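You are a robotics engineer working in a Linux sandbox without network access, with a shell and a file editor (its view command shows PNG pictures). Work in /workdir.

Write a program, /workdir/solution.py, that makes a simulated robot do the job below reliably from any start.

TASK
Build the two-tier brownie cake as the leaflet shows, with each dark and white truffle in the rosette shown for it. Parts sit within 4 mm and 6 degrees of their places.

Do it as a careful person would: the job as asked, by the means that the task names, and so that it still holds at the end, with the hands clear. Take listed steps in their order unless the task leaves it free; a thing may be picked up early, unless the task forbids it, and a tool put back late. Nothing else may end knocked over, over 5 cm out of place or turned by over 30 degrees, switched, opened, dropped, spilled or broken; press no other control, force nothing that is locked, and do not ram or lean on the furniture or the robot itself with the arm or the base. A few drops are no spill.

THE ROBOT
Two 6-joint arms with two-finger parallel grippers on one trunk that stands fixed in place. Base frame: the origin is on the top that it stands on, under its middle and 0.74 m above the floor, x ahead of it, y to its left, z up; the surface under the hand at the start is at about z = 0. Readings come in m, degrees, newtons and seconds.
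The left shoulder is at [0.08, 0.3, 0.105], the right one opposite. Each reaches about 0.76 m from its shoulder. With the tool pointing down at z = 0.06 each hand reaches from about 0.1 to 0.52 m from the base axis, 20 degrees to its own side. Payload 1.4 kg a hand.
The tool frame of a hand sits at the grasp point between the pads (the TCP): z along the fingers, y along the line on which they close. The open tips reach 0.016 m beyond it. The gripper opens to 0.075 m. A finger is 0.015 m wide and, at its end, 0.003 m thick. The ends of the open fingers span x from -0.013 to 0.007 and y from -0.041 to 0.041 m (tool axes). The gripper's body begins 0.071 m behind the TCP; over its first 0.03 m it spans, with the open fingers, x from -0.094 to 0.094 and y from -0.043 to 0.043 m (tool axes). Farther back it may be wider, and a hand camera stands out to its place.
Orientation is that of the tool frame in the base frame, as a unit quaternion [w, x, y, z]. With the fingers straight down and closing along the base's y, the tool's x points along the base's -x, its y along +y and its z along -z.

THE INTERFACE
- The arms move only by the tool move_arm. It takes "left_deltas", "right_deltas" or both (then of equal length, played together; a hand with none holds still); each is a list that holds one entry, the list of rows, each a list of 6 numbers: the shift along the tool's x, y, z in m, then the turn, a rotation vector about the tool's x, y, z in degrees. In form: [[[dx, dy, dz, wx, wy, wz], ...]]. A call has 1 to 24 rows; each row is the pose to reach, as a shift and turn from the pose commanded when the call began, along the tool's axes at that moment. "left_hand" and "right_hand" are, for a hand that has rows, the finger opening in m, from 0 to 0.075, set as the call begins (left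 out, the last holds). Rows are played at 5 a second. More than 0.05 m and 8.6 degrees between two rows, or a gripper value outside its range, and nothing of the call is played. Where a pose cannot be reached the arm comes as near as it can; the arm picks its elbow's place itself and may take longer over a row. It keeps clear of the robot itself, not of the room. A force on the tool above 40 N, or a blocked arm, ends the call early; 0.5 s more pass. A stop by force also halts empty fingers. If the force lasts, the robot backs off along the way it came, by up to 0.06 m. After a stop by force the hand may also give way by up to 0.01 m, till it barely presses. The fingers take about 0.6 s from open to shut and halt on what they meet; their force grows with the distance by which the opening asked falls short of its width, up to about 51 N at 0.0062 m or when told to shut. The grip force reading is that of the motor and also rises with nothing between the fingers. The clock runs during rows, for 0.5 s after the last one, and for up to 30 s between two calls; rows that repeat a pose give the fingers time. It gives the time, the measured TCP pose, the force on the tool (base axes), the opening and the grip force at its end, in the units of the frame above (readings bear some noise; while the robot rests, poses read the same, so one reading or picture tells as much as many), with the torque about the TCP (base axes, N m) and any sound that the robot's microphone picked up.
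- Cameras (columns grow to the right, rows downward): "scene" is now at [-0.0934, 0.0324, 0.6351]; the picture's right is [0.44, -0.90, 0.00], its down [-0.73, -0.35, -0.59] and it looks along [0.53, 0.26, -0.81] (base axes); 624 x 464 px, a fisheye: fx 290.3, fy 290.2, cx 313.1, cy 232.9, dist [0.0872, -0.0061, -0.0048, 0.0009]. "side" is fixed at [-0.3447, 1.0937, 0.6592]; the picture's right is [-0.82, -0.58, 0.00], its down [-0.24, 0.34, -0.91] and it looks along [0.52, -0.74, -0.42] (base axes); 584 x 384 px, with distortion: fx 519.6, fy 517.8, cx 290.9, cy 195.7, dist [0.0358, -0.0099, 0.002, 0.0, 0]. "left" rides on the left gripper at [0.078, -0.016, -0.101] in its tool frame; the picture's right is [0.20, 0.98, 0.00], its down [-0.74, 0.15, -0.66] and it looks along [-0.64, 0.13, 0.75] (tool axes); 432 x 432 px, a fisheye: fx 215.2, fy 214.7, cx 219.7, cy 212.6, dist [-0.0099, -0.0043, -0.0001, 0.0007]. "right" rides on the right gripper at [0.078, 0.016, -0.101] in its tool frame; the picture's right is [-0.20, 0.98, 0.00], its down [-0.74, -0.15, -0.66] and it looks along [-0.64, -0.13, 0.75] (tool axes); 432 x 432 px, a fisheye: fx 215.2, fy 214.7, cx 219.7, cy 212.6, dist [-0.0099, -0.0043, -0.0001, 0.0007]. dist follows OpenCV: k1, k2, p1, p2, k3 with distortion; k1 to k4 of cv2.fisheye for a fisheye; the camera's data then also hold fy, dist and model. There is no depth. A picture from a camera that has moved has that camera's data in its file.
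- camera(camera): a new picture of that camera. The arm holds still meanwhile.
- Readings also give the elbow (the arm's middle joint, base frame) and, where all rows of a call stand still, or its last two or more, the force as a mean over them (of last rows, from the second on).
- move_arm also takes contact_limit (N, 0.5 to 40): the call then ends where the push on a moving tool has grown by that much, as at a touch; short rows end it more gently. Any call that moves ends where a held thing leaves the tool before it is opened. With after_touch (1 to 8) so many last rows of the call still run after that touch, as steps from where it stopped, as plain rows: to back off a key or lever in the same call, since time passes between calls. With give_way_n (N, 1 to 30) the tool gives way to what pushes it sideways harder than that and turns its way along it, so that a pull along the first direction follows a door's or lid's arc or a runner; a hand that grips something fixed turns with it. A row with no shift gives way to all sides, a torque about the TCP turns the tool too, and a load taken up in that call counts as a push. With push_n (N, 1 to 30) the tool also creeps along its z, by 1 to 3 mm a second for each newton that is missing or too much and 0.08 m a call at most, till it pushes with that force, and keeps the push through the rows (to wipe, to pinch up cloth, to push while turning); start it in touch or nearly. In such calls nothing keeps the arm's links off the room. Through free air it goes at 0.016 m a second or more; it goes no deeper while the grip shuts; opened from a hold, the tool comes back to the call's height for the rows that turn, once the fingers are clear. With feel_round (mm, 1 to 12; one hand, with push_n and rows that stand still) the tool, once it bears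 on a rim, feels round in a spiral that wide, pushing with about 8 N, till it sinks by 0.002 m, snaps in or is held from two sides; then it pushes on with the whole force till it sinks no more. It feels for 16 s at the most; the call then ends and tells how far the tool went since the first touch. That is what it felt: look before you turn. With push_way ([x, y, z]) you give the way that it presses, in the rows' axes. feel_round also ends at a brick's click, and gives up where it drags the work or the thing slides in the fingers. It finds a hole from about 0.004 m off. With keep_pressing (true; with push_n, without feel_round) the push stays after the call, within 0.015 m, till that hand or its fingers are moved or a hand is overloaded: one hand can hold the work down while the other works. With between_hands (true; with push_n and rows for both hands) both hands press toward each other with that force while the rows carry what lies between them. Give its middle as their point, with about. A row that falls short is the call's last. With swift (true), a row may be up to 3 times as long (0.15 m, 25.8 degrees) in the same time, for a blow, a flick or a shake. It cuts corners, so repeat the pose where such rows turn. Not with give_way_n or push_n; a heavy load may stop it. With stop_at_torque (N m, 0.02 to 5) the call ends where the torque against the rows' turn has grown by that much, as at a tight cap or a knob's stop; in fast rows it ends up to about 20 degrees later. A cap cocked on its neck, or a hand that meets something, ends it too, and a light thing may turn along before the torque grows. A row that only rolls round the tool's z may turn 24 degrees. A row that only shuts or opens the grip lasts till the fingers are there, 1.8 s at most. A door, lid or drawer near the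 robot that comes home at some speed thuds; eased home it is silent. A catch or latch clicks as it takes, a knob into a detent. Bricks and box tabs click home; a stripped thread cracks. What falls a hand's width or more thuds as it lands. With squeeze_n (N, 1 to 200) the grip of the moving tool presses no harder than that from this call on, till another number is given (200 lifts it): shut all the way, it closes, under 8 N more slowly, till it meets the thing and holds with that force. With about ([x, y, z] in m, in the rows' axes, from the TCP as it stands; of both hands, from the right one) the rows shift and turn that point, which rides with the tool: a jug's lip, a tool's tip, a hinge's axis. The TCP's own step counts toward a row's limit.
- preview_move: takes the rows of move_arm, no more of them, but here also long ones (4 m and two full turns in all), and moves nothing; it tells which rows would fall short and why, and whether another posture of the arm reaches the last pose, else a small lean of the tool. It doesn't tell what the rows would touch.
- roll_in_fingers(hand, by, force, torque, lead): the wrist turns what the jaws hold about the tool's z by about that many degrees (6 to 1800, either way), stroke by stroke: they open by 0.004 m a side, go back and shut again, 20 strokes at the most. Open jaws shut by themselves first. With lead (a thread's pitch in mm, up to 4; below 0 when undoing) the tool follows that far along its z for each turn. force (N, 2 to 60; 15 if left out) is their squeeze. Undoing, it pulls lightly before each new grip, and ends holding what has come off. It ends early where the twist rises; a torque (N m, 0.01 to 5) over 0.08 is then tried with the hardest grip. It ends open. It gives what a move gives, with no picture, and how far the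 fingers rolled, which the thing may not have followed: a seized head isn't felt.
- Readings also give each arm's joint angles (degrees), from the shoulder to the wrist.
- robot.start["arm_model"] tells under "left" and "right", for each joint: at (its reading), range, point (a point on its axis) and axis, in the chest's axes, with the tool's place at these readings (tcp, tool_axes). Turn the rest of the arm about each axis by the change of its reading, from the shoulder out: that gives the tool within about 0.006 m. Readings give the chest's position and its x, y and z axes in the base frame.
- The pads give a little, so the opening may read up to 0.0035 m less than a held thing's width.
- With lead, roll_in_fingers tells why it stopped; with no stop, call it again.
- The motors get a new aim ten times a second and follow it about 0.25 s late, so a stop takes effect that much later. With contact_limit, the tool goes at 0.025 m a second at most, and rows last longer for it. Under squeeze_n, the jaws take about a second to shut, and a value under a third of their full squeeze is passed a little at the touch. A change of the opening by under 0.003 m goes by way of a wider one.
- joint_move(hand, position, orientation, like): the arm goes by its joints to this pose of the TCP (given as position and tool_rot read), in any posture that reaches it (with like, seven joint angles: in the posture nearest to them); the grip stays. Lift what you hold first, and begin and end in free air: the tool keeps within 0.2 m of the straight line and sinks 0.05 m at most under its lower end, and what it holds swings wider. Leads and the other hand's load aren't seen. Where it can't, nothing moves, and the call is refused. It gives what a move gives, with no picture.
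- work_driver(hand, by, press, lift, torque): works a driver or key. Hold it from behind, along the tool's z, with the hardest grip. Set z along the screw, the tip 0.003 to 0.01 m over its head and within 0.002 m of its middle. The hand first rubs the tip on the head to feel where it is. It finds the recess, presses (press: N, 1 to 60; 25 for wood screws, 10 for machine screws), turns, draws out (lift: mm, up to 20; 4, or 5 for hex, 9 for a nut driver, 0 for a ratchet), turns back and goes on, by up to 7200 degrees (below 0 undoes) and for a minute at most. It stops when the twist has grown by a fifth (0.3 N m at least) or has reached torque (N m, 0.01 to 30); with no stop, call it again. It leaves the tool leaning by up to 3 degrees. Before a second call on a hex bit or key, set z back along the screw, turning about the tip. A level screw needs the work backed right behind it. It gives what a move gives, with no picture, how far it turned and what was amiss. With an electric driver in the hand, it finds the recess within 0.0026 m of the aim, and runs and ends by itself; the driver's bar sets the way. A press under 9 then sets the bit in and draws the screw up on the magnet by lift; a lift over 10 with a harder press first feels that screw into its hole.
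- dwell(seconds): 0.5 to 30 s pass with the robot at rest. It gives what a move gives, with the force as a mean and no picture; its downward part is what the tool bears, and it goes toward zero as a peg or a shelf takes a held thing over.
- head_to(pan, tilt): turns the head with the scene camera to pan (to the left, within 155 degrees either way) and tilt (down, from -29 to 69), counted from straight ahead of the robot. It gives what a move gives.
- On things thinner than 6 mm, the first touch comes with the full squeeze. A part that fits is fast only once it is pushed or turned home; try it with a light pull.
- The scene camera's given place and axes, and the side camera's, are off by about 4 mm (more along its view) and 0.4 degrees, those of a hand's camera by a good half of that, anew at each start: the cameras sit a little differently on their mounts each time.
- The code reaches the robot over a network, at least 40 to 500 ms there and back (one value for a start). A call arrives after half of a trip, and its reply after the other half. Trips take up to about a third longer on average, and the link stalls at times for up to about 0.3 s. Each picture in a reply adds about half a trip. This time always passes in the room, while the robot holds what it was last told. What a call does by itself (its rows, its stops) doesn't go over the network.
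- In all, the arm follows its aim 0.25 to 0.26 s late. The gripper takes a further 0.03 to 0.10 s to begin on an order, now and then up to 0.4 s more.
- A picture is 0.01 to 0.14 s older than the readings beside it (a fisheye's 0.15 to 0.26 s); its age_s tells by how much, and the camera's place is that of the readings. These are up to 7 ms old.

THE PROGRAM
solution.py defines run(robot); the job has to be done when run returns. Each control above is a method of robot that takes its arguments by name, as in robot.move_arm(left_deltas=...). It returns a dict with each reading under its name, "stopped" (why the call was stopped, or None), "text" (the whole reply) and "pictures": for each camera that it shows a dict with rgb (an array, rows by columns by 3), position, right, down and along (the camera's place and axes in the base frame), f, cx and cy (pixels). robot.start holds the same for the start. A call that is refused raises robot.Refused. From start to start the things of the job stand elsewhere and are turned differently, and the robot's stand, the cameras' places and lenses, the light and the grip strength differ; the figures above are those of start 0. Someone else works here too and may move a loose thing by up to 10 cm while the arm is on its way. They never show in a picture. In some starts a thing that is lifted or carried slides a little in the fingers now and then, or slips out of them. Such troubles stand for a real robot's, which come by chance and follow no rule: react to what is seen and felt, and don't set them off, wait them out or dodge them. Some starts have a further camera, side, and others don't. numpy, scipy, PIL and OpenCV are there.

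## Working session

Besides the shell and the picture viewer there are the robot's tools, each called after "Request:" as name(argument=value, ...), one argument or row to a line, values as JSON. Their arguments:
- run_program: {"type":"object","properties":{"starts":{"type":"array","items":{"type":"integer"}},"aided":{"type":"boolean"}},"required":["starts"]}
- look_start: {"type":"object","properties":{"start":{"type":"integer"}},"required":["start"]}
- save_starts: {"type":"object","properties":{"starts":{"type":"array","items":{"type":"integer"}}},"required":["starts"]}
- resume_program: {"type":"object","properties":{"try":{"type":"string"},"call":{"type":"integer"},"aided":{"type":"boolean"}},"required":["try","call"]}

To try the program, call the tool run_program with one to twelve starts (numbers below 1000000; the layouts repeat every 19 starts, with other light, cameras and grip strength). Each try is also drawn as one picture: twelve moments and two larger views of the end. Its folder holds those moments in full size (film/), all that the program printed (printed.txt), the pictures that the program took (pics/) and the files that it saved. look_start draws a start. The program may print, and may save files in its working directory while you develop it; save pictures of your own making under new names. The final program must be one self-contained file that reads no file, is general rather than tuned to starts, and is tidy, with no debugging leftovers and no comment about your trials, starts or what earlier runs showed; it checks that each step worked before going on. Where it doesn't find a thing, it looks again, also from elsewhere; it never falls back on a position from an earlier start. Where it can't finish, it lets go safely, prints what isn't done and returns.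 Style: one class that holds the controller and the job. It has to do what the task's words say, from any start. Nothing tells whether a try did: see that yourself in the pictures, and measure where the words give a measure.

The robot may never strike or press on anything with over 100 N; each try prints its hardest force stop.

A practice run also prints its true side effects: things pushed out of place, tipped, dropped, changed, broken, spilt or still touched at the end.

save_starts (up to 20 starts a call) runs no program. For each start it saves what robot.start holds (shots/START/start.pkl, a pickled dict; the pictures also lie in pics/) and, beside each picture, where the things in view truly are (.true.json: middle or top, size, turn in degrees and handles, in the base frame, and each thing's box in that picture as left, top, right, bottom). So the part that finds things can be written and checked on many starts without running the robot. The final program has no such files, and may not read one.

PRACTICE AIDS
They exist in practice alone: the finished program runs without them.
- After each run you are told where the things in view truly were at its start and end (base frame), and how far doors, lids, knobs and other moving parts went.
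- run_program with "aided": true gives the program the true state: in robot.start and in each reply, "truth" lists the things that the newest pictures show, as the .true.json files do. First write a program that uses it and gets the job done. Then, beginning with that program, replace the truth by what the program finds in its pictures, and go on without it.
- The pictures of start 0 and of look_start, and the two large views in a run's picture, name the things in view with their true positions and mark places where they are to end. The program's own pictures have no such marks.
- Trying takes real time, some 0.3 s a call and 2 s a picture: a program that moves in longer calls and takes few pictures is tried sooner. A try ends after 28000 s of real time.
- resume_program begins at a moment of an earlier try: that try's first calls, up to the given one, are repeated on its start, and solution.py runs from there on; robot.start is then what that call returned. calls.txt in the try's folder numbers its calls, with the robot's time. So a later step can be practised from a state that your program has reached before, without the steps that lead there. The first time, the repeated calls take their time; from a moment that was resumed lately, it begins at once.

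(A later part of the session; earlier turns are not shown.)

Request:
run_program(
  starts=[112,113,114,115,116,117,118,119,120,121,122,123],
)

```text
start 112: the program ran to its end; ended at 1058 s after 499 calls; force stops 0; side effects: none; picture: runs/023_start112/film.png
truly, at the start (base frame, m): glazed brownie cake middle [0.354, 0.107, 0.031], turned 102.0 degrees; cake pillar middle [0.46, 0.46, 0.052], turned -90.0 degrees; cake pillar middle [0.46, 0.415, 0.052], turned -90.0 degrees; cake pillar middle [0.46, 0.37, 0.052], turned -90.0 degrees; tier plate middle [0.233, 0.344, 0.031], turned 35.0 degrees; brownie layer middle [0.351, 0.519, 0.01], turned 72.0 degrees; coffee sponge layer middle [0.169, -0.135, 0.01], turned 141.0 degrees; iced top layer middle [0.295, -0.115, 0.013], turned -26.0 degrees; pink candle middle [0.385, -0.195, 0.039], turned -90.0 degrees; chocolate plaque middle [0.385, -0.244, 0.022], turned -90.0 degrees; dark truffle middle [0.42, -0.088, 0.011], turned -15.0 degrees; white truffle middle [0.304, -0.282, 0.011], turned 153.0 degrees; dark truffle middle [0.46, -0.152, 0.011], turned -128.0 degrees; white truffle middle [0.501, -0.087, 0.011], turned -73.0 degrees; dark truffle middle [0.175, 0.021, 0.011], turned 152.0 degrees; white truffle middle [0.49, -0.275, 0.011], turned -129.0 degrees
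truly, at the end (base frame, m): glazed brownie cake middle [0.354, 0.107, 0.031], turned 102.0 degrees; cake pillar middle [0.321, 0.101, 0.064], turned 178.0 degrees; cake pillar middle [0.376, 0.083, 0.064], turned 178.0 degrees; cake pillar middle [0.364, 0.139, 0.064], turned -122.0 degrees; tier plate middle [0.353, 0.108, 0.133], turned -18.0 degrees; brownie layer middle [0.352, 0.108, 0.126], turned 8.0 degrees; coffee sponge layer middle [0.352, 0.108, 0.146], turned -177.0 degrees; iced top layer middle [0.352, 0.108, 0.169], turned 1.0 degrees; pink candle middle [0.352, 0.108, 0.199], turned -48.0 degrees; chocolate plaque middle [0.438, 0.126, 0.07], turned 102.0 degrees; dark truffle middle [0.37, 0.033, 0.063], turned 30.0 degrees; white truffle middle [0.297, 0.056, 0.063], turned -149.0 degrees; dark truffle middle [0.41, 0.159, 0.063], turned -129.0 degrees; white truffle middle [0.339, 0.181, 0.063], turned -74.0 degrees; dark truffle middle [0.28, 0.131, 0.063], turned -167.0 degrees; white truffle middle [0.425, 0.084, 0.063], turned -121.0 degrees
1[499 1058s] cpu 52 troubles 0

start 113: the program ran to its end; ended at 932 s after 472 calls; force stops 0; side effects: none; picture: runs/023_start113/film.png
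truly, at the start (base frame, m): glazed brownie cake middle [0.333, 0.049, 0.031], turned -89.0 degrees; cake pillar middle [0.46, 0.36, 0.052], turned -90.0 degrees; cake pillar middle [0.46, 0.315, 0.052], turned -90.0 degrees; cake pillar middle [0.46, 0.27, 0.052], turned -90.0 degrees; tier plate middle [0.565, 0.406, 0.031], turned 108.0 degrees; brownie layer middle [0.258, 0.238, 0.01], turned 140.0 degrees; coffee sponge layer middle [0.44, -0.144, 0.01], turned 137.0 degrees; iced top layer middle [0.563, -0.242, 0.013], turned 56.0 degrees; pink candle middle [0.385, -0.295, 0.039], turned -90.0 degrees; chocolate plaque middle [0.385, -0.344, 0.022], turned -90.0 degrees; dark truffle middle [0.295, -0.105, 0.011], turned 89.0 degrees; white truffle middle [0.249, -0.33, 0.011], turned 149.0 degrees; dark truffle middle [0.169, 0.031, 0.011], turned -4.0 degrees; white truffle middle [0.298, -0.363, 0.011], turned -61.0 degrees; dark truffle middle [0.222, -0.118, 0.011], turned 93.0 degrees; white truffle middle [0.253, -0.184, 0.011], turned 167.0 degrees
truly, at the end (base frame, m): glazed brownie cake middle [0.333, 0.049, 0.031], turned -89.0 degrees; cake pillar middle [0.366, 0.049, 0.064], turned 169.0 degrees; cake pillar middle [0.316, 0.077, 0.064], turned -134.0 degrees; cake pillar middle [0.317, 0.019, 0.064], turned -133.0 degrees; tier plate middle [0.333, 0.049, 0.133], turned 30.0 degrees; brownie layer middle [0.333, 0.05, 0.126], turned 80.0 degrees; coffee sponge layer middle [0.333, 0.049, 0.146], turned 153.0 degrees; iced top layer middle [0.333, 0.049, 0.169], turned 101.0 degrees; pink candle middle [0.334, 0.049, 0.199], turned -47.0 degrees; chocolate plaque middle [0.246, 0.045, 0.07], turned -89.0 degrees; dark truffle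 middle [0.267, 0.01, 0.063], turned 60.0 degrees; white truffle middle [0.334, -0.027, 0.063], turned 149.0 degrees; dark truffle middle [0.399, 0.012, 0.063], turned 10.0 degrees; white truffle middle [0.267, 0.085, 0.063], turned 13.0 degrees; dark truffle middle [0.331, 0.124, 0.063], turned -179.0 degrees; white truffle middle [0.398, 0.087, 0.063], turned -179.0 degrees
1[472 932s] cpu 45 troubles 0

start 114: the program ran to its end; ended at 1007 s after 475 calls; force stops 0; side effects: none; picture: runs/023_start114/film.png
truly, at the start (base frame, m): glazed brownie cake middle [0.278, 0.141, 0.031], turned -98.0 degrees; cake pillar middle [0.46, 0.46, 0.052], turned -90.0 degrees; cake pillar middle [0.46, 0.415, 0.052], turned -90.0 degrees; cake pillar middle [0.46, 0.37, 0.052], turned -90.0 degrees; tier plate middle [0.352, 0.395, 0.031], turned -60.0 degrees; brownie layer middle [0.222, 0.36, 0.01], turned -162.0 degrees; coffee sponge layer middle [0.491, -0.322, 0.01], turned -63.0 degrees; iced top layer middle [0.316, -0.224, 0.013], turned -119.0 degrees; pink candle middle [0.385, -0.195, 0.039], turned -90.0 degrees; chocolate plaque middle [0.385, -0.244, 0.022], turned -90.0 degrees; dark truffle middle [0.323, -0.133, 0.011], turned 53.0 degrees; white truffle middle [0.438, -0.174, 0.011], turned 134.0 degrees; dark truffle middle [0.397, -0.024, 0.011], turned -97.0 degrees; white truffle middle [0.533, -0.089, 0.011], turned -69.0 degrees; dark truffle middle [0.255, -0.026, 0.011], turned -95.0 degrees; white truffle middle [0.108, -0.089, 0.011], turned 138.0 degrees
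truly, at the end (base frame, m): glazed brownie cake middle [0.278, 0.141, 0.031], turned -98.0 degrees; cake pillar middle [0.311, 0.136, 0.064], turned -173.0 degrees; cake pillar middle [0.266, 0.172, 0.064], turned -173.0 degrees; cake pillar middle [0.258, 0.115, 0.064], turned -143.0 degrees; tier plate middle [0.278, 0.141, 0.133], turned -98.0 degrees; brownie layer middle [0.277, 0.141, 0.126], turned 116.0 degrees; coffee sponge layer middle [0.278, 0.142, 0.146], turned 6.0 degrees; iced top layer middle [0.278, 0.14, 0.169], turned -55.0 degrees; pink candle middle [0.279, 0.14, 0.199], turned -68.0 degrees; chocolate plaque middle [0.193, 0.151, 0.07], turned -98.0 degrees; dark truffle middle [0.207, 0.112, 0.063], turned 91.0 degrees; white truffle middle [0.219, 0.188, 0.063], turned -180.0 degrees; dark truffle middle [0.288, 0.216, 0.063], turned -30.0 degrees; white truffle middle [0.349, 0.168, 0.063], turned -32.0 degrees; dark truffle middle [0.337, 0.095, 0.063], turned -73.0 degrees; white truffle middle [0.267, 0.066, 0.063], turned 174.0 degrees
1[475 1007s] cpu 47 troubles 0

start 115: the program ran to its end; ended at 986 s after 478 calls; force stops 0; side effects: none; picture: runs/023_start115/film.png
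truly, at the start (base frame, m): glazed brownie cake middle [0.319, 0.134, 0.031], turned -87.0 degrees; cake pillar middle [0.46, 0.46, 0.052], turned -90.0 degrees; cake pillar middle [0.46, 0.415, 0.052], turned -90.0 degrees; cake pillar middle [0.46, 0.37, 0.052], turned -90.0 degrees; tier plate middle [0.269, 0.354, 0.031], turned 94.0 degrees; brownie layer middle [0.269, 0.474, 0.01], turned 25.0 degrees; coffee sponge layer middle [0.5, 0.089, 0.01], turned -106.0 degrees; iced top layer middle [0.227, -0.312, 0.013], turned -119.0 degrees; pink candle middle [0.385, -0.195, 0.039], turned -90.0 degrees; chocolate plaque middle [0.385, -0.244, 0.022], turned -90.0 degrees; dark truffle middle [0.344, -0.088, 0.011], turned -60.0 degrees; white truffle middle [0.119, 0.035, 0.011], turned 129.0 degrees; dark truffle middle [0.132, -0.172, 0.011], turned -57.0 degrees; white truffle middle [0.167, -0.066, 0.011], turned 26.0 degrees; dark truffle middle [0.465, -0.318, 0.011], turned -2.0 degrees; white truffle middle [0.495, -0.02, 0.011], turned 97.0 degrees
truly, at the end (base frame, m): glazed brownie cake middle [0.319, 0.134, 0.031], turned -87.0 degrees; cake pillar middle [0.352, 0.135, 0.064], turned -177.0 degrees; cake pillar middle [0.301, 0.162, 0.064], turned -177.0 degrees; cake pillar middle [0.303, 0.105, 0.064], turned -147.0 degrees; tier plate middle [0.319, 0.134, 0.133], turned 33.0 degrees; brownie layer middle [0.318, 0.134, 0.126], turned -16.0 degrees; coffee sponge layer middle [0.318, 0.135, 0.146], turned -71.0 degrees; iced top layer middle [0.318, 0.135, 0.169], turned -29.0 degrees; pink candle middle [0.318, 0.135, 0.199], turned -44.0 degrees; chocolate plaque middle [0.231, 0.128, 0.07], turned -87.0 degrees; dark truffle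 middle [0.385, 0.099, 0.063], turned -43.0 degrees; white truffle middle [0.321, 0.058, 0.063], turned 129.0 degrees; dark truffle middle [0.316, 0.21, 0.063], turned 36.0 degrees; white truffle middle [0.382, 0.174, 0.063], turned 103.0 degrees; dark truffle middle [0.254, 0.092, 0.063], turned 16.0 degrees; white truffle middle [0.251, 0.169, 0.063], turned 132.0 degrees
1[478 986s] cpu 49 troubles 1

start 116: the program ran to its end; ended at 953 s after 500 calls; force stops 0; side effects: none; picture: runs/023_start116/film.png
truly, at the start (base frame, m): glazed brownie cake middle [0.286, 0.344, 0.031], turned -115.0 degrees; cake pillar middle [0.46, 0.66, 0.052], turned -90.0 degrees; cake pillar middle [0.46, 0.615, 0.052], turned -90.0 degrees; cake pillar middle [0.46, 0.57, 0.052], turned -90.0 degrees; tier plate middle [0.084, 0.583, 0.031], turned 173.0 degrees; brownie layer middle [0.313, 0.76, 0.01], turned -20.0 degrees; coffee sponge layer middle [0.602, 0.067, 0.01], turned 82.0 degrees; iced top layer middle [0.249, 0.123, 0.013], turned -53.0 degrees; pink candle middle [0.385, 0.005, 0.039], turned -90.0 degrees; chocolate plaque middle [0.385, -0.044, 0.022], turned -90.0 degrees; dark truffle middle [0.507, 0.335, 0.011], turned -69.0 degrees; white truffle middle [0.314, -0.077, 0.011], turned 115.0 degrees; dark truffle middle [0.482, 0.155, 0.011], turned -109.0 degrees; white truffle middle [0.287, -0.021, 0.011], turned -3.0 degrees; dark truffle middle [0.107, 0.055, 0.011], turned 28.0 degrees; white truffle middle [0.369, 0.149, 0.011], turned 151.0 degrees
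truly, at the end (base frame, m): glazed brownie cake middle [0.286, 0.344, 0.031], turned -115.0 degrees; cake pillar middle [0.259, 0.324, 0.064], turned -100.0 degrees; cake pillar middle [0.283, 0.376, 0.064], turned -132.0 degrees; cake pillar middle [0.316, 0.33, 0.064], turned -144.0 degrees; tier plate middle [0.287, 0.344, 0.133], turned 125.0 degrees; brownie layer middle [0.286, 0.343, 0.126], turned -72.0 degrees; coffee sponge layer middle [0.286, 0.344, 0.146], turned 107.0 degrees; iced top layer middle [0.288, 0.344, 0.169], turned -4.0 degrees; pink candle middle [0.288, 0.343, 0.199], turned -40.0 degrees; chocolate plaque middle [0.207, 0.379, 0.07], turned -115.0 degrees; dark truffle middle [0.212, 0.336, 0.063], turned -99.0 degrees; white truffle middle [0.243, 0.406, 0.063], turned -152.0 degrees; dark truffle middle [0.317, 0.412, 0.063], turned -56.0 degrees; white truffle middle [0.362, 0.35, 0.063], turned 65.0 degrees; dark truffle middle [0.33, 0.282, 0.063], turned 63.0 degrees; white truffle middle [0.254, 0.275, 0.063], turned 139.0 degrees
1[500 953s] cpu 50 troubles 0

start 117: the program ran to its end; ended at 947 s after 481 calls; force stops 0; side effects: none; picture: runs/023_start117/film.png
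truly, at the start (base frame, m): glazed brownie cake middle [0.343, 0.054, 0.031], turned -90.0 degrees; cake pillar middle [0.46, 0.36, 0.052], turned -90.0 degrees; cake pillar middle [0.46, 0.315, 0.052], turned -90.0 degrees; cake pillar middle [0.46, 0.27, 0.052], turned -90.0 degrees; tier plate middle [0.243, 0.294, 0.031], turned -145.0 degrees; brownie layer middle [0.627, 0.328, 0.01], turned 7.0 degrees; coffee sponge layer middle [0.553, -0.314, 0.01], turned -5.0 degrees; iced top layer middle [0.443, -0.149, 0.013], turned 117.0 degrees; pink candle middle [0.385, -0.295, 0.039], turned -90.0 degrees; chocolate plaque middle [0.385, -0.344, 0.022], turned -90.0 degrees; dark truffle middle [0.507, 0.066, 0.011], turned -177.0 degrees; white truffle middle [0.176, -0.249, 0.011], turned 91.0 degrees; dark truffle middle [0.298, -0.341, 0.011], turned -20.0 degrees; white truffle middle [0.432, -0.247, 0.011], turned 96.0 degrees; dark truffle middle [0.255, -0.38, 0.011], turned 0.0 degrees; white truffle middle [0.189, -0.127, 0.011], turned -83.0 degrees
truly, at the end (base frame, m): glazed brownie cake middle [0.343, 0.054, 0.031], turned -90.0 degrees; cake pillar middle [0.376, 0.055, 0.064], turned 166.0 degrees; cake pillar middle [0.326, 0.026, 0.064], turned -134.0 degrees; cake pillar middle [0.326, 0.083, 0.064], turned -60.0 degrees; tier plate middle [0.342, 0.055, 0.133], turned 151.0 degrees; brownie layer middle [0.342, 0.055, 0.126], turned -39.0 degrees; coffee sponge layer middle [0.341, 0.055, 0.146], turned 39.0 degrees; iced top layer middle [0.342, 0.054, 0.169], turned 147.0 degrees; pink candle middle [0.343, 0.054, 0.199], turned -32.0 degrees; chocolate plaque middle [0.256, 0.053, 0.07], turned -89.0 degrees; dark truffle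 middle [0.278, 0.016, 0.063], turned -175.0 degrees; white truffle middle [0.277, 0.091, 0.063], turned -104.0 degrees; dark truffle middle [0.408, 0.017, 0.063], turned 43.0 degrees; white truffle middle [0.408, 0.093, 0.063], turned 122.0 degrees; dark truffle middle [0.343, 0.13, 0.063], turned 48.0 degrees; white truffle middle [0.342, -0.021, 0.063], turned -159.0 degrees
1[481 947s] cpu 48 troubles 1

start 118: the program ran to its end; ended at 1172 s after 499 calls; force stops 0; side effects: none; picture: runs/023_start118/film.png
truly, at the start (base frame, m): glazed brownie cake middle [0.319, 0.147, 0.031], turned -93.0 degrees; cake pillar middle [0.46, 0.46, 0.052], turned -90.0 degrees; cake pillar middle [0.46, 0.415, 0.052], turned -90.0 degrees; cake pillar middle [0.46, 0.37, 0.052], turned -90.0 degrees; tier plate middle [0.342, 0.45, 0.031], turned -178.0 degrees; brownie layer middle [0.148, 0.52, 0.01], turned 149.0 degrees; coffee sponge layer middle [0.273, -0.33, 0.01], turned -164.0 degrees; iced top layer middle [0.395, -0.07, 0.013], turned 164.0 degrees; pink candle middle [0.385, -0.195, 0.039], turned -90.0 degrees; chocolate plaque middle [0.385, -0.244, 0.022], turned -90.0 degrees; dark truffle middle [0.145, 0.109, 0.011], turned 144.0 degrees; white truffle middle [0.117, -0.016, 0.011], turned 24.0 degrees; dark truffle middle [0.224, -0.096, 0.011], turned -129.0 degrees; white truffle middle [0.201, -0.222, 0.011], turned 25.0 degrees; dark truffle middle [0.508, -0.013, 0.011], turned 89.0 degrees; white truffle middle [0.282, -0.112, 0.011], turned -59.0 degrees
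truly, at the end (base frame, m): glazed brownie cake middle [0.319, 0.147, 0.031], turned -93.0 degrees; cake pillar middle [0.352, 0.146, 0.064], turned 176.0 degrees; cake pillar middle [0.304, 0.177, 0.064], turned 177.0 degrees; cake pillar middle [0.302, 0.12, 0.064], turned -137.0 degrees; tier plate middle [0.319, 0.147, 0.133], turned 148.0 degrees; brownie layer middle [0.318, 0.147, 0.126], turned 57.0 degrees; coffee sponge layer middle [0.318, 0.146, 0.146], turned -152.0 degrees; iced top layer middle [0.32, 0.147, 0.169], turned 176.0 degrees; pink candle middle [0.32, 0.148, 0.199], turned -47.0 degrees; chocolate plaque middle [0.232, 0.148, 0.07], turned -93.0 degrees; dark truffle middle [0.383, 0.105, 0.063], turned 170.0 degrees; white truffle middle [0.315, 0.072, 0.063], turned 19.0 degrees; dark truffle middle [0.322, 0.223, 0.063], turned -60.0 degrees; white truffle middle [0.255, 0.189, 0.063], turned 9.0 degrees; dark truffle middle [0.252, 0.111, 0.063], turned 41.0 degrees; white truffle middle [0.386, 0.182, 0.063], turned 11.0 degrees
1[499 1171s] cpu 49 troubles 0

start 119: the program ran to its end; ended at 1067 s after 513 calls; force stops 0; side effects: none; picture: runs/023_start119/film.png
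truly, at the start (base frame, m): glazed brownie cake middle [0.31, 0.2, 0.031], turned -176.0 degrees; cake pillar middle [0.46, 0.56, 0.052], turned -90.0 degrees; cake pillar middle [0.46, 0.515, 0.052], turned -90.0 degrees; cake pillar middle [0.46, 0.47, 0.052], turned -90.0 degrees; tier plate middle [0.145, 0.435, 0.031], turned -154.0 degrees; brownie layer middle [0.599, 0.577, 0.01], turned 6.0 degrees; coffee sponge layer middle [0.569, -0.04, 0.01], turned 76.0 degrees; iced top layer middle [0.534, -0.17, 0.013], turned 37.0 degrees; pink candle middle [0.385, -0.095, 0.039], turned -90.0 degrees; chocolate plaque middle [0.385, -0.144, 0.022], turned -90.0 degrees; dark truffle middle [0.479, 0.087, 0.011], turned -22.0 degrees; white truffle middle [0.12, -0.041, 0.011], turned 27.0 degrees; dark truffle middle [0.304, -0.054, 0.011], turned -111.0 degrees; white truffle middle [0.106, 0.007, 0.011], turned -119.0 degrees; dark truffle middle [0.456, -0.065, 0.011], turned 38.0 degrees; white truffle middle [0.488, 0.241, 0.011], turned -150.0 degrees
truly, at the end (base frame, m): glazed brownie cake middle [0.31, 0.2, 0.031], turned -176.0 degrees; cake pillar middle [0.28, 0.214, 0.064], turned -146.0 degrees; cake pillar middle [0.337, 0.219, 0.064], turned -175.0 degrees; cake pillar middle [0.313, 0.167, 0.064], turned -175.0 degrees; tier plate middle [0.31, 0.2, 0.133], turned -176.0 degrees; brownie layer middle [0.31, 0.2, 0.126], turned -50.0 degrees; coffee sponge layer middle [0.309, 0.2, 0.146], turned 80.0 degrees; iced top layer middle [0.309, 0.201, 0.169], turned 85.0 degrees; pink candle middle [0.309, 0.201, 0.199], turned -72.0 degrees; chocolate plaque middle [0.303, 0.287, 0.07], turned -176.0 degrees; dark truffle middle [0.386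, 0.207, 0.063], turned -3.0 degrees; white truffle middle [0.234, 0.195, 0.063], turned 17.0 degrees; dark truffle middle [0.278, 0.132, 0.063], turned -154.0 degrees; white truffle middle [0.342, 0.269, 0.063], turned -55.0 degrees; dark truffle middle [0.268, 0.263, 0.063], turned 87.0 degrees; white truffle middle [0.352, 0.138, 0.063], turned -160.0 degrees
1[513 1066s] cpu 55 troubles 1

start 120: the program ran to its end; ended at 975 s after 474 calls; force stops 0; side effects: none; picture: runs/023_start120/film.png
truly, at the start (base frame, m): glazed brownie cake middle [0.252, 0.06, 0.031], turned -95.0 degrees; cake pillar middle [0.36, 0.36, 0.052], turned -90.0 degrees; cake pillar middle [0.36, 0.315, 0.052], turned -90.0 degrees; cake pillar middle [0.36, 0.27, 0.052], turned -90.0 degrees; tier plate middle [0.215, 0.266, 0.031], turned 87.0 degrees; brownie layer middle [0.455, 0.372, 0.01], turned 163.0 degrees; coffee sponge layer middle [0.51, -0.272, 0.01], turned 52.0 degrees; iced top layer middle [0.383, -0.347, 0.013], turned 58.0 degrees; pink candle middle [0.285, -0.295, 0.039], turned -90.0 degrees; chocolate plaque middle [0.285, -0.344, 0.022], turned -90.0 degrees; dark truffle middle [0.063, -0.051, 0.011], turned 21.0 degrees; white truffle middle [0.237, -0.184, 0.011], turned -96.0 degrees; dark truffle middle [0.042, 0.135, 0.011], turned 69.0 degrees; white truffle middle [0.34, -0.267, 0.011], turned 4.0 degrees; dark truffle middle [0.313, -0.102, 0.011], turned 63.0 degrees; white truffle middle [0.336, -0.201, 0.011], turned 19.0 degrees
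truly, at the end (base frame, m): glazed brownie cake middle [0.252, 0.06, 0.031], turned -95.0 degrees; cake pillar middle [0.238, 0.09, 0.064], turned 175.0 degrees; cake pillar middle [0.232, 0.033, 0.064], turned -155.0 degrees; cake pillar middle [0.285, 0.058, 0.064], turned -80.0 degrees; tier plate middle [0.251, 0.061, 0.133], turned 26.0 degrees; brownie layer middle [0.251, 0.061, 0.126], turned 112.0 degrees; coffee sponge layer middle [0.251, 0.06, 0.146], turned 124.0 degrees; iced top layer middle [0.252, 0.062, 0.169], turned 129.0 degrees; pink candle middle [0.253, 0.062, 0.199], turned -7.0 degrees; chocolate plaque middle [0.165, 0.066, 0.07], turned -95.0 degrees; dark truffle middle [0.184, 0.028, 0.063], turned 1.0 degrees; white truffle middle [0.245, -0.016, 0.063], turned -42.0 degrees; dark truffle middle [0.314, 0.018, 0.063], turned 94.0 degrees; white truffle middle [0.32, 0.092, 0.063], turned 53.0 degrees; dark truffle middle [0.258, 0.135, 0.063], turned 86.0 degrees; white truffle middle [0.189, 0.103, 0.063], turned 126.0 degrees
1[474 975s] cpu 47 troubles 1

start 121: the program ran to its end; ended at 1092 s after 478 calls; force stops 0; side effects: none; picture: runs/023_start121/film.png
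truly, at the start (base frame, m): glazed brownie cake middle [0.323, 0.192, 0.031], turned -88.0 degrees; cake pillar middle [0.46, 0.56, 0.052], turned -90.0 degrees; cake pillar middle [0.46, 0.515, 0.052], turned -90.0 degrees; cake pillar middle [0.46, 0.47, 0.052], turned -90.0 degrees; tier plate middle [0.34, 0.481, 0.031], turned 12.0 degrees; brownie layer middle [0.369, 0.63, 0.01], turned 156.0 degrees; coffee sponge layer middle [0.183, -0.144, 0.01], turned -89.0 degrees; iced top layer middle [0.505, 0.234, 0.013], turned 142.0 degrees; pink candle middle [0.385, -0.095, 0.039], turned -90.0 degrees; chocolate plaque middle [0.385, -0.144, 0.022], turned -90.0 degrees; dark truffle middle [0.266, 0.022, 0.011], turned 72.0 degrees; white truffle middle [0.335, 0.015, 0.011], turned 111.0 degrees; dark truffle middle [0.257, -0.151, 0.011], turned 45.0 degrees; white truffle middle [0.435, 0.026, 0.011], turned -28.0 degrees; dark truffle middle [0.481, -0.126, 0.011], turned 140.0 degrees; white truffle middle [0.524, 0.39, 0.011], turned 168.0 degrees
truly, at the end (base frame, m): glazed brownie cake middle [0.323, 0.192, 0.031], turned -88.0 degrees; cake pillar middle [0.308, 0.162, 0.064], turned -133.0 degrees; cake pillar middle [0.306, 0.22, 0.064], turned -162.0 degrees; cake pillar middle [0.356, 0.193, 0.064], turned -163.0 degrees; tier plate middle [0.324, 0.192, 0.133], turned -88.0 degrees; brownie layer middle [0.324, 0.192, 0.126], turned 81.0 degrees; coffee sponge layer middle [0.324, 0.192, 0.146], turned -42.0 degrees; iced top layer middle [0.325, 0.192, 0.169], turned 142.0 degrees; pink candle middle [0.326, 0.192, 0.199], turned -73.0 degrees; chocolate plaque middle [0.237, 0.186, 0.07], turned -88.0 degrees; dark truffle middle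 [0.389, 0.156, 0.063], turned 89.0 degrees; white truffle middle [0.325, 0.116, 0.063], turned 127.0 degrees; dark truffle middle [0.258, 0.152, 0.063], turned 56.0 degrees; white truffle middle [0.388, 0.231, 0.063], turned 19.0 degrees; dark truffle middle [0.322, 0.267, 0.063], turned 173.0 degrees; white truffle middle [0.256, 0.228, 0.063], turned 137.0 degrees
1[478 1092s] cpu 48 troubles 1

start 122: the program ran to its end; ended at 948 s after 494 calls; force stops 0; side effects: none; picture: runs/023_start122/film.png
truly, at the start (base frame, m): glazed brownie cake middle [0.298, 0.171, 0.031], turned -75.0 degrees; cake pillar middle [0.46, 0.46, 0.052], turned -90.0 degrees; cake pillar middle [0.46, 0.415, 0.052], turned -90.0 degrees; cake pillar middle [0.46, 0.37, 0.052], turned -90.0 degrees; tier plate middle [0.281, 0.478, 0.031], turned -96.0 degrees; brownie layer middle [0.54, 0.423, 0.01], turned 22.0 degrees; coffee sponge layer middle [0.557, -0.12, 0.01], turned 24.0 degrees; iced top layer middle [0.344, -0.099, 0.013], turned -110.0 degrees; pink candle middle [0.385, -0.195, 0.039], turned -90.0 degrees; chocolate plaque middle [0.385, -0.244, 0.022], turned -90.0 degrees; dark truffle middle [0.52, 0.062, 0.011], turned -139.0 degrees; white truffle middle [0.099, -0.174, 0.011], turned 29.0 degrees; dark truffle middle [0.48, -0.174, 0.011], turned -144.0 degrees; white truffle middle [0.438, -0.013, 0.011], turned 98.0 degrees; dark truffle middle [0.252, -0.015, 0.011], turned 85.0 degrees; white truffle middle [0.22, -0.097, 0.011], turned 84.0 degrees
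truly, at the end (base frame, m): glazed brownie cake middle [0.298, 0.171, 0.031], turned -75.0 degrees; cake pillar middle [0.33, 0.18, 0.064], turned -166.0 degrees; cake pillar middle [0.275, 0.194, 0.064], turned 180.0 degrees; cake pillar middle [0.29, 0.139, 0.064], turned -135.0 degrees; tier plate middle [0.299, 0.171, 0.133], turned 165.0 degrees; brownie layer middle [0.298, 0.171, 0.126], turned -23.0 degrees; coffee sponge layer middle [0.299, 0.171, 0.146], turned 75.0 degrees; iced top layer middle [0.299, 0.17, 0.169], turned -81.0 degrees; pink candle middle [0.3, 0.17, 0.199], turned -59.0 degrees; chocolate plaque middle [0.215, 0.147, 0.07], turned -75.0 degrees; dark truffle middle [0.279, 0.244, 0.063], turned -123.0 degrees; white truffle middle [0.225, 0.19, 0.063], turned 12.0 degrees; dark truffle middle [0.245, 0.116, 0.063], turned -146.0 degrees; white truffle middle [0.352, 0.224, 0.063], turned 156.0 degrees; dark truffle middle [0.371, 0.151, 0.063], turned 129.0 degrees; white truffle middle [0.318, 0.097, 0.063], turned 114.0 degrees
1[494 948s] cpu 50 troubles 0

start 123: the program ran to its end; ended at 1158 s after 506 calls; force stops 0; side effects: none; picture: runs/023_start123/film.png
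truly, at the start (base frame, m): glazed brownie cake middle [0.33, -0.05, 0.031], turned -90.0 degrees; cake pillar middle [0.46, 0.26, 0.052], turned -85.0 degrees; cake pillar middle [0.46, 0.215, 0.052], turned -90.0 degrees; cake pillar middle [0.46, 0.17, 0.052], turned -90.0 degrees; tier plate middle [0.12, 0.102, 0.031], turned 114.0 degrees; brownie layer middle [0.261, 0.149, 0.01], turned -79.0 degrees; coffee sponge layer middle [0.498, -0.43, 0.01], turned -26.0 degrees; iced top layer middle [0.26, -0.449, 0.013], turned -30.0 degrees; pink candle middle [0.385, -0.395, 0.039], turned -90.0 degrees; chocolate plaque middle [0.385, -0.444, 0.022], turned -90.0 degrees; dark truffle middle [0.333, -0.326, 0.011], turned -113.0 degrees; white truffle middle [0.331, -0.257, 0.011], turned 32.0 degrees; dark truffle middle [0.522, -0.197, 0.011], turned -78.0 degrees; white truffle middle [0.467, -0.299, 0.011], turned -73.0 degrees; dark truffle middle [0.488, -0.128, 0.011], turned -72.0 degrees; white truffle middle [0.121, -0.026, 0.011], turned -58.0 degrees
truly, at the end (base frame, m): glazed brownie cake middle [0.33, -0.05, 0.031], turned -90.0 degrees; cake pillar middle [0.314, -0.079, 0.064], turned -144.0 degrees; cake pillar middle [0.314, -0.022, 0.064], turned -75.0 degrees; cake pillar middle [0.363, -0.05, 0.064], turned -75.0 degrees; tier plate middle [0.33, -0.05, 0.133], turned 150.0 degrees; brownie layer middle [0.33, -0.049, 0.126], turned -97.0 degrees; coffee sponge layer middle [0.33, -0.051, 0.146], turned 64.0 degrees; iced top layer middle [0.33, -0.051, 0.169], turned 46.0 degrees; pink candle middle [0.33, -0.051, 0.199], turned -31.0 degrees; chocolate plaque middle [0.243, -0.052, 0.07], turned -90.0 degrees; dark truffle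 middle [0.395, -0.088, 0.063], turned -113.0 degrees; white truffle middle [0.329, -0.126, 0.063], turned 33.0 degrees; dark truffle middle [0.263, -0.088, 0.063], turned -80.0 degrees; white truffle middle [0.264, -0.012, 0.063], turned 15.0 degrees; dark truffle middle [0.33, 0.025, 0.063], turned -41.0 degrees; white truffle middle [0.395, -0.013, 0.063], turned -45.0 degrees
1[506 1158s] cpu 52 troubles 1
```

```bash
cd /workdir && cp solution.py sol_run23.py && rm -rf src_v5 && cp -r src src_v5; ls runs/023_start112; grep -l "truly" -r runs/023_start112 | head; for s in $(seq 112 123); do echo "== $s"; ./sd 23 $s 1 | grep -E "TROUBLE|RELAY|SLID|wiggle|BLOCKED|NOTE|GONE|not seen"; done
```

```text
calls.txt
film
film.png
log.pkl
pics
printed.txt
said.txt
solution.py
== 112
[293] === RELAY plaque right pitch 0 cost 2.4 [250 -45]
[364] SLID 5.519083892067789
== 113
[49] GONE tier plate [568.5 410.2 0]
[202] BLOCKED [1.4 1.3 7.2]
[235] SLID 6.84747945099673
== 114
[53] GONE tier plate [353.1 389.8 0]
== 115
[340] GONE brownie layer [270.7 478.7 0]
[340] TROUBLE the brownie layer is not where it was
[401] === RELAY iced top layer right pitch 8 cost 3.1 [295 -45]
== 116
[292] === RELAY plaque right pitch 24 cost 2.9 [295 -0]
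[405] wiggle 43.56434718048641
== 117
[220] GONE dark truffle [506.8 66 0]
[220] TROUBLE the dark truffle is not where it was
== 118
[13] GONE white truffle [202.7 -216.2 0]
[140] GONE white truffle [120.9 -12.3 0]
[145] GONE coffee sponge layer [276.6 -323.8 0]
[145] GONE white truffle [203.6 -217.3 0]
[333] SLID 9.020597512605754
[397] wiggle 44.36148599697398
== 119
[171] GONE dark truffle [311.1 -59.1 0]
[171] TROUBLE the dark truffle is not where it was
[306] === RELAY plaque right pitch 24 cost 2.9 [295 -0]
== 120
[233] GONE white truffle [331 -203.5 0]
[233] TROUBLE the white truffle is not where it was
== 121
[218] GONE dark truffle [256 -149.2 0]
[218] TROUBLE the dark truffle is not where it was
== 122
[231] === RELAY white truffle right pitch -8 cost 2.5 [295 -0]
[329] wiggle 2.598169433506131
[429] wiggle 4.712828037803152
== 123
[200] GONE white truffle [466.2 -300.6 0]
[200] TROUBLE the white truffle is not where it was
[310] === RELAY plaque right pitch 0 cost 2.7 [340 -225]
```

```bash
cd /workdir && cat > chk.py <<'E'
import sys,numpy as np
# line: start | cake x y yaw | 3 pillars x y | plate x y yaw | brownie coffee iced candle x y | plaque x y yaw | D W D W D W x y   (mm)
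for l in sys.stdin:
    v=[float(x) for x in l.replace('|',' ').split()]
    if not v: continue
    st,c,yaw=int(v[0]),np.array(v[1:3]),v[3]; a=np.radians(yaw); R=np.array([[np.cos(a),-np.sin(a)],[np.sin(a),np.cos(a)]])
    loc=lambda p:(np.reshape(p,(-1,2))-c)@R; ring=lambda r,A:r*np.c_[np.cos(np.radians(A)),np.sin(np.radians(A))]
    near=lambda P,Q:np.linalg.norm(P[:,None]-Q,axis=2).min(0).max()
    tr=loc(v[24:36]); w=lambda x,m:(x+m/2)%m-m/2
    print(st,'pillar %.1f plate %.1f/%d deg'%(near(loc(v[4:10]),ring(32.9,[90,210,330])),np.linalg.norm(loc(v[10:12])),w(v[12]-yaw,120)),
      'layers+candle',np.linalg.norm(loc(v[13:21]),axis=1).round(1),'plaque %.1f/%d deg'%(np.linalg.norm(loc(v[21:23])-[0,-86.4]),w(v[23]-yaw,360)),
      'dark %.1f white %.1f'%(near(tr[::2],ring(75.8,[60,180,300])),near(tr[1::2],ring(75.8,[0,120,240]))))
E
python chk.py <<'E'
112 354 107 102 321 101 376 83 364 139 353 108 -18 352 108 352 108 352 108 352 108 438 126 102 370 33 297 56 410 159 339 181 280 131 425 84
113 333 49 -89 366 49 316 77 317 19 333 49 30 333 50 333 49 333 49 334 49 246 45 -89 267 10 334 -27 399 12 267 85 331 124 398 87
114 278 141 -98 311 136 266 172 258 115 278 141 -98 277 141 278 142 278 140 279 140 193 151 -98 207 112 219 188 288 216 349 168 337 95 267 66
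115 319 134 -87 352 135 301 162 303 105 319 134 33 318 134 318 135 318 135 318 135 231 128 -87 385 99 321 58 316 210 382 174 254 92 251 169
116 286 344 -115 259 324 283 376 316 330 287 344 125 286 343 286 344 288 344 288 343 207 379 -115 212 336 243 406 317 412 362 350 330 282 254 275
117 343 54 -90 376 55 326 26 326 83 342 55 151 342 55 341 55 342 54 343 54 256 53 -89 278 16 277 91 408 17 408 93 343 130 342 -21
118 319 147 -93 352 146 304 177 302 120 319 147 148 318 147 318 146 320 147 320 148 232 148 -93 383 105 315 72 322 223 255 189 252 111 386 182
119 310 200 -176 280 214 337 219 313 167 310 200 -176 310 200 309 200 309 201 309 201 303 287 -176 386 207 234 195 278 132 342 269 268 263 352 138
120 252 60 -95 238 90 232 33 285 58 251 61 26 251 61 251 60 252 62 253 62 165 66 -95 184 28 245 -16 314 18 320 92 258 135 189 103
121 323 192 -88 308 162 306 220 356 193 324 192 -88 324 192 324 192 325 192 326 192 237 186 -88 389 156 325 116 258 152 388 231 322 267 256 228
122 298 171 -75 330 180 275 194 290 139 299 171 165 298 171 299 171 299 170 300 170 215 147 -75 279 244 225 190 245 116 352 224 371 151 318 97
123 330 -50 -90 314 -79 314 -22 363 -50 330 -50 150 330 -49 330 -51 330 -51 330 -51 243 -52 -90 395 -88 329 -126 263 -88 264 -12 330 25 395 -13
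E
./sd 23 121 3 440 | tail -42
```

```text
112 pillar 1.2 plate 1.4/0 deg layers+candle [2.2 2.2 2.2 2.2] plaque 1.2/0 deg dark 2.0 white 1.2
113 pillar 1.2 plate 0.0/-1 deg layers+candle [1. 0. 0. 1.] plaque 2.6/0 deg dark 1.0 white 1.0
114 pillar 0.6 plate 0.0/0 deg layers+candle [1.  1.  1.  1.4] plaque 2.1/0 deg dark 1.0 white 1.6
115 pillar 1.1 plate 0.0/0 deg layers+candle [1.  1.4 1.4 1.4] plaque 2.3/0 deg dark 1.6 white 2.0
116 pillar 1.1 plate 1.0/0 deg layers+candle [1.  0.  2.  2.2] plaque 1.7/0 deg dark 2.1 white 0.8
117 pillar 1.0 plate 1.4/1 deg layers+candle [1.4 2.2 1.  0. ] plaque 1.2/1 deg dark 1.1 white 1.3
118 pillar 1.1 plate 0.0/1 deg layers+candle [1.  1.4 1.  1.4] plaque 3.6/0 deg dark 1.7 white 0.8
119 pillar 0.7 plate 0.0/0 deg layers+candle [0.  1.  1.4 1.4] plaque 1.3/0 deg dark 1.8 white 1.5
120 pillar 1.1 plate 1.4/1 deg layers+candle [1.4 1.  2.  2.2] plaque 1.8/0 deg dark 1.5 white 1.0
121 pillar 1.1 plate 1.0/0 deg layers+candle [1. 1. 2. 3.] plaque 3.0/0 deg dark 1.8 white 1.4
122 pillar 0.6 plate 1.0/0 deg layers+candle [0.  1.  1.4 2.2] plaque 1.7/0 deg dark 1.5 white 0.9
123 pillar 0.7 plate 0.0/0 deg layers+candle [1. 1. 1. 1.] plaque 2.1/0 deg dark 1.4 white 1.1
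[440] down [1.7 -0.4 -0.2]
[440] seat [1.7 -0.4 -0.2]
[445] see tier plate [-0 -0.1 2.1 -0.1 0.2 -0.5] s0.92 h0.53 chi -1
[445] CHECK iced top layer [2 -0.3 -0.5 0.4 -0.2 -0.4] s0.83 h1.00 
[445] === candle left pitch 32 cost 2.5
[448] see candle [0.3 -0.3 0.1 0 0 0.4] s0.92 h1.00 chi 3
[450] see candle [-0.6 -1.1 0.1 0 0 0.5] s0.88 h1.00 chi 5
[454] at grasp [0.5 0.1 -1.4 0 -0 -0]
[460] load [1.7 -0.1 -0.2 0.2 -0.9 -0.1] s0.95 h0.49 w8.9 
[460] load [0.1 -0.3 1.2 0.1 -0 -0.1] s0.90 h0.49 w8.9 
[460] see iced top layer [2.7 -0.4 0.1 -0.1 0.6 -0.6] s0.90 h0.81 chi -1
[462] load [1.6 -0.3 0.1 0 -1 -0] s0.95 h0.49 w8.9 
[462] load [0.1 -0.4 1.2 -0.1 -0 -0.1] s0.90 h0.49 w8.9 
[462] see iced top layer [2.9 -0.3 0.3 0.3 -0 -0.2] s0.86 h0.76 chi -1
[462] lu [2.2 -1.1 0 0.2 -1.2 0.3] h 11.0 [-0 2.6 0 -0.5 0 0.2]
[463] lu [1.9 -0.6 0 0.4 -0.9 0.3] h 2.0 [-0 0.5 0 -0.4 0 0]
[464] lu [1.8 -0.1 0 0.6 -0.9 0.4] h 8.4 [-0 1.9 0 -0.3 0 -0.5]
[465] lu [0.8 -1.2 0 0.5 -0.7 0.9] h 3.1 [-0 0.7 -0 -0.1 -0.9 -2.1]
[466] lu [0.6 -1 0 0.1 -0.4 3] h 6.9 [-0 1.6 0 -0.2 0 0.6]
[467] lu [1.3 0.9 0 0.6 -0.6 2.9] h 7.0 [-0 1.6 0 -0.1 0 -1.2]
[469] sunk [1.4 -1.1 8.2]
[470] down [1.1 0.4 1.9]
[471] down [2.5 -0.3 1]
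[471] seat [2.5 -0.3 1]
[476] see iced top layer [3.4 -0.8 0.3 -0 0.6 0.8] s0.90 h0.72 chi -1
[476] CHECK candle [0.5 0.4 -0 0.2 -0.2 -0] s1.00 h0.70 
[478] cpu 48
```

View /workdir/runs/023_start121/film.png

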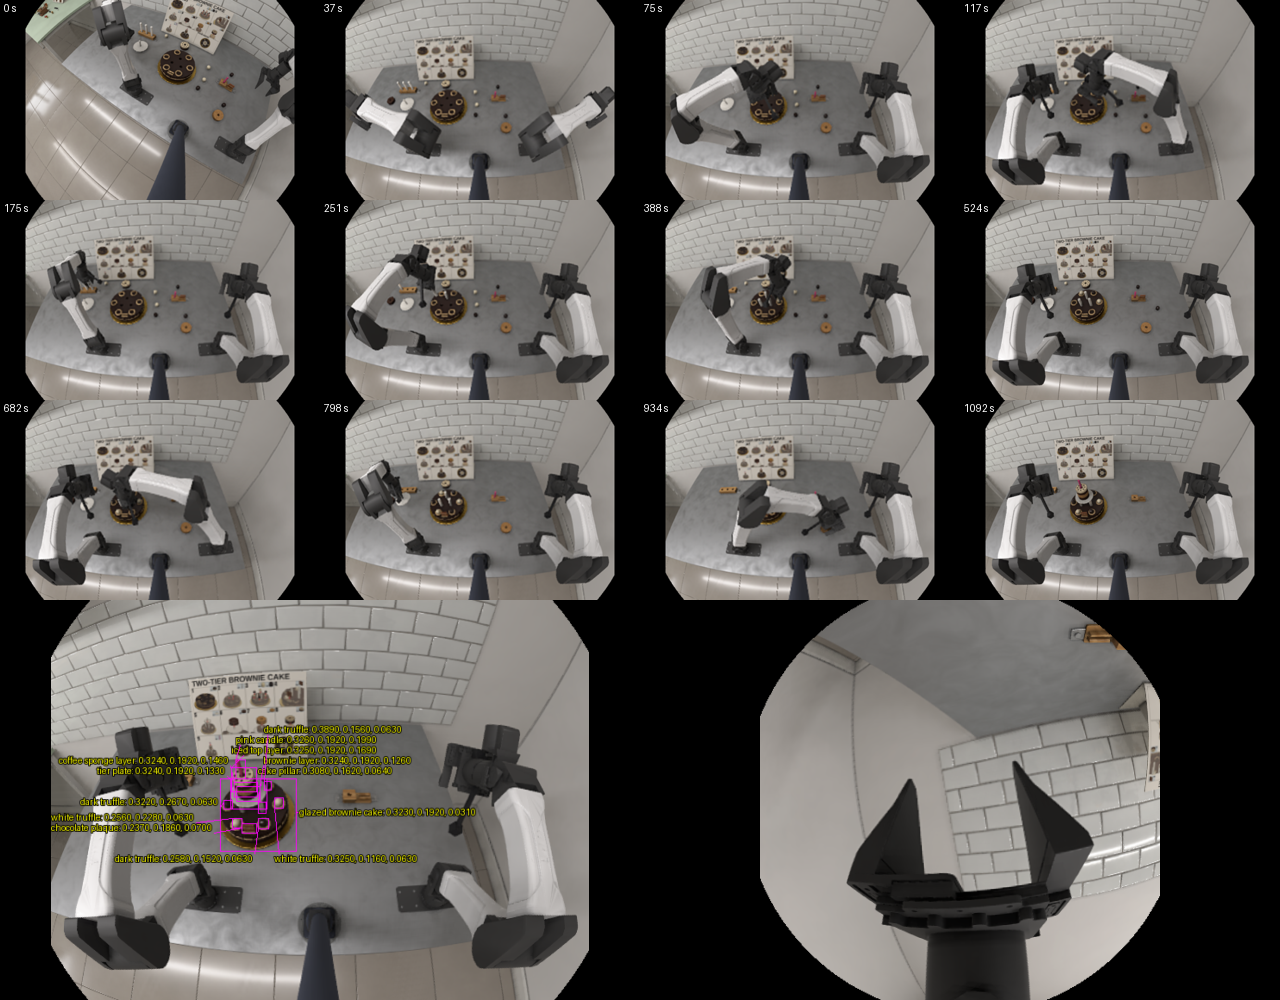

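```bash
cd /workdir && python - <<'E'
import numpy as np
D=[(112,354,107,102,438,126),(113,333,49,-89,246,45),(114,278,141,-98,193,151),(115,319,134,-87,231,128),(116,286,344,-115,207,379),(117,343,54,-90,256,53),(118,319,147,-93,232,148),(119,310,200,-176,303,287),(120,252,60,-95,165,66),(121,323,192,-88,237,186),(122,298,171,-75,215,147),(123,330,-50,-90,243,-52)]
for s,x,y,a,px,py in D:
    a=np.radians(a); R=np.array([[np.cos(a),-np.sin(a)],[np.sin(a),np.cos(a)]]); print(s,(np.array([px-x,py-y])@R).round(1))
E
for s in 113 118 121 117; do echo == $s; ./sd 23 $s 3 | awk '/=== plaque/{p=1} p{print} /CHECK plaque/{p=0}' | grep -v " lu " | tail -22; done
```

```text
112 [  1.1 -86.1]
113 [  2.5 -87.1]
114 [  1.9 -85.6]
115 [  1.4 -88.2]
116 [  1.7 -86.4]
117 [  1. -87.]
118 [  3.6 -86.9]
119 [  0.9 -87.3]
120 [  1.6 -87.2]
121 [  3.  -86.2]
122 [  1.7 -86.4]
123 [  2. -87.]
== 113
[295] === plaque right pitch 24 cost 4.6
[298] see plaque [-0.8 1.3 -0.1 -0.1 0 -0.4] s0.94 h0.92 chi 6
[300] see plaque [0.4 1 -0 -0.1 -0 -0.1] s0.92 h0.90 chi 3
[302] at grasp [0.6 -0.7 -0.2 -0.2 0.1 -0]
[308] load [0 0.6 -0.6 0.4 -0.5 -0.4] s0.89 h0.54 w4.7 
[308] load [0.2 0.5 -0.9 0.4 -0.1 -0.4] s0.89 h0.54 w4.7 
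[308] see cake [1.3 -0.6 0 0 -0 -0.1] s0.76 h0.37 chi 8
[310] load [0.5 0.6 -0.4 0.4 -0.8 -0.4] s0.88 h0.54 w4.7 
[310] load [0.2 0.6 -0.4 0.5 -0.1 -0.5] s0.90 h0.54 w4.7 
[310] see cake [0.1 -0.2 0 0 -0 0] s0.79 h0.32 chi 0
[316] sunk [-0.6 -0.7 2.6]
[317] down [-0.2 0.3 0.4]
[318] down [0.1 0.9 -0.2]
[318] seat [0.1 0.9 -0.2]
[323] see cake [-0.3 0.5 0.2 0 -0 -0] s0.80 h0.31 chi 1
[323] CHECK plaque [-0.3 -0.6 -0.5 0.1 0.6 -0.5] s0.81 h0.58 
== 118
[318] === plaque right pitch 24 cost 4.0
[323] see plaque [-0.5 0.2 -0.3 -0.1 0 -0.2] s0.93 h0.92 chi 2
[325] see plaque [-0.2 0.5 -0 -0 0 -0.2] s0.93 h0.85 chi 1
[327] at grasp [0.7 0.6 -0.2 -0 -0.1 -0.2]
[333] load [0.5 0.5 0.1 0.2 0 0.1] s0.53 h0.55 w4.6 
[333] load [0 0.4 -9 0.2 0 -0.2] s0.86 h0.64 w4.6 
[333] SLID 9.020597512605754
[333] see cake [0.6 -0.1 0.2 -0 -0 -0.1] s0.82 h0.31 chi 2
[335] load [0.3 0.1 0.3 -0.1 0.1 0] s0.86 h0.64 w4.6 
[335] load [-0 0.1 0.6 -0.1 0 0] s0.86 h0.64 w4.6 
[335] see cake [-0.1 0.2 0.1 0 -0 -0.1] s0.82 h0.30 chi 1
[338] sunk [-0.2 -0.2 2.9]
[339] down [-0.3 -0.2 0.8]
[340] down [0.1 0.1 0.8]
[340] seat [0.1 0.1 0.8]
[345] see cake [-0.2 0.1 -0 -0 0 -0] s0.83 h0.32 chi 1
[345] CHECK plaque [-0.3 -0.6 -0.5 -0.5 0.5 -0.3] s0.87 h0.60 
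== 121
[305] === plaque right pitch 36 cost 6.1
[308] see plaque [-0.6 1.4 -0.2 -0.1 0 -0.4] s0.88 h1.00 chi 6
[310] see plaque [-0.4 1.5 0.1 -0.1 -0 -0.3] s0.89 h1.00 chi 5
[312] at grasp [0.8 0.4 1 -0 -0.3 0.2]
[318] load [-0.3 -0.1 -0.5 0 -0.3 0.1] s0.94 h0.65 w4.4 
[318] load [-0 -0.2 -0.8 0.1 -0.1 0.1] s0.94 h0.65 w4.4 
[318] see cake [-0.2 -0 -0.1 -0.1 -0 0] s0.79 h0.34 chi 4
[320] load [-0.2 0.1 -0.4 0.3 -0 -0.3] s0.89 h0.65 w4.4 
[320] load [0 0 -0.6 0.3 -0 -0.3] s0.89 h0.65 w4.4 
[320] see cake [-0.1 -0.4 0.5 -0 -0.1 -0.3] s0.73 h0.34 chi 7
[324] sunk [-0.2 -0.8 2.5]
[325] down [0.1 -0.1 0.1]
[326] down [0.2 0.2 -0.5]
[326] seat [0.2 0.2 -0.5]
[331] see cake [0.1 0 0.7 -0.1 -0 -0] s0.77 h0.32 chi 5
[331] CHECK plaque [0.6 0.2 0.1 0.1 -0.3 -0.5] s0.93 h0.61 
== 117
[302] === plaque right pitch 24 cost 4.3
[305] see plaque [-0.8 1.1 -0.2 -0.1 -0 -0.3] s0.91 h0.93 chi 6
[307] see plaque [0.7 1.7 0.4 -0.1 -0 -0.1] s0.91 h0.88 chi 8
[309] at grasp [0.9 0.2 -0 0 -0.1 0.1]
[315] load [-0.7 0.4 -0.8 0.4 -0.2 -0.6] s0.92 h0.58 w4.9 
[315] load [0 0.2 -1.6 0.5 -0 -0.6] s0.90 h0.58 w4.9 
[315] see cake [0 0.4 0.3 0 -0 -0.1] s0.86 h0.32 chi 1
[317] load [-0.9 0.2 -0.8 0.1 0.2 -0.4] s0.98 h0.59 w4.9 
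[317] load [-0 0.1 -1.7 0.1 -0 -0.4] s1.00 h0.58 w4.9 
[317] see cake [0.1 0.7 0.7 0 -0.1 0] s0.78 h0.30 chi 2
[322] sunk [-0.2 -0.5 2]
[323] down [0.2 0.4 -0.3]
[324] down [-0.1 0.4 -1.2]
[324] seat [-0.1 0.4 -1.2]
[329] see cake [-0 0.1 0.7 0 -0.1 -0.1] s0.80 h0.32 chi 3
[329] CHECK plaque [-0.3 -0 -0 0.2 0.3 -0.2] s0.97 h0.61 
```

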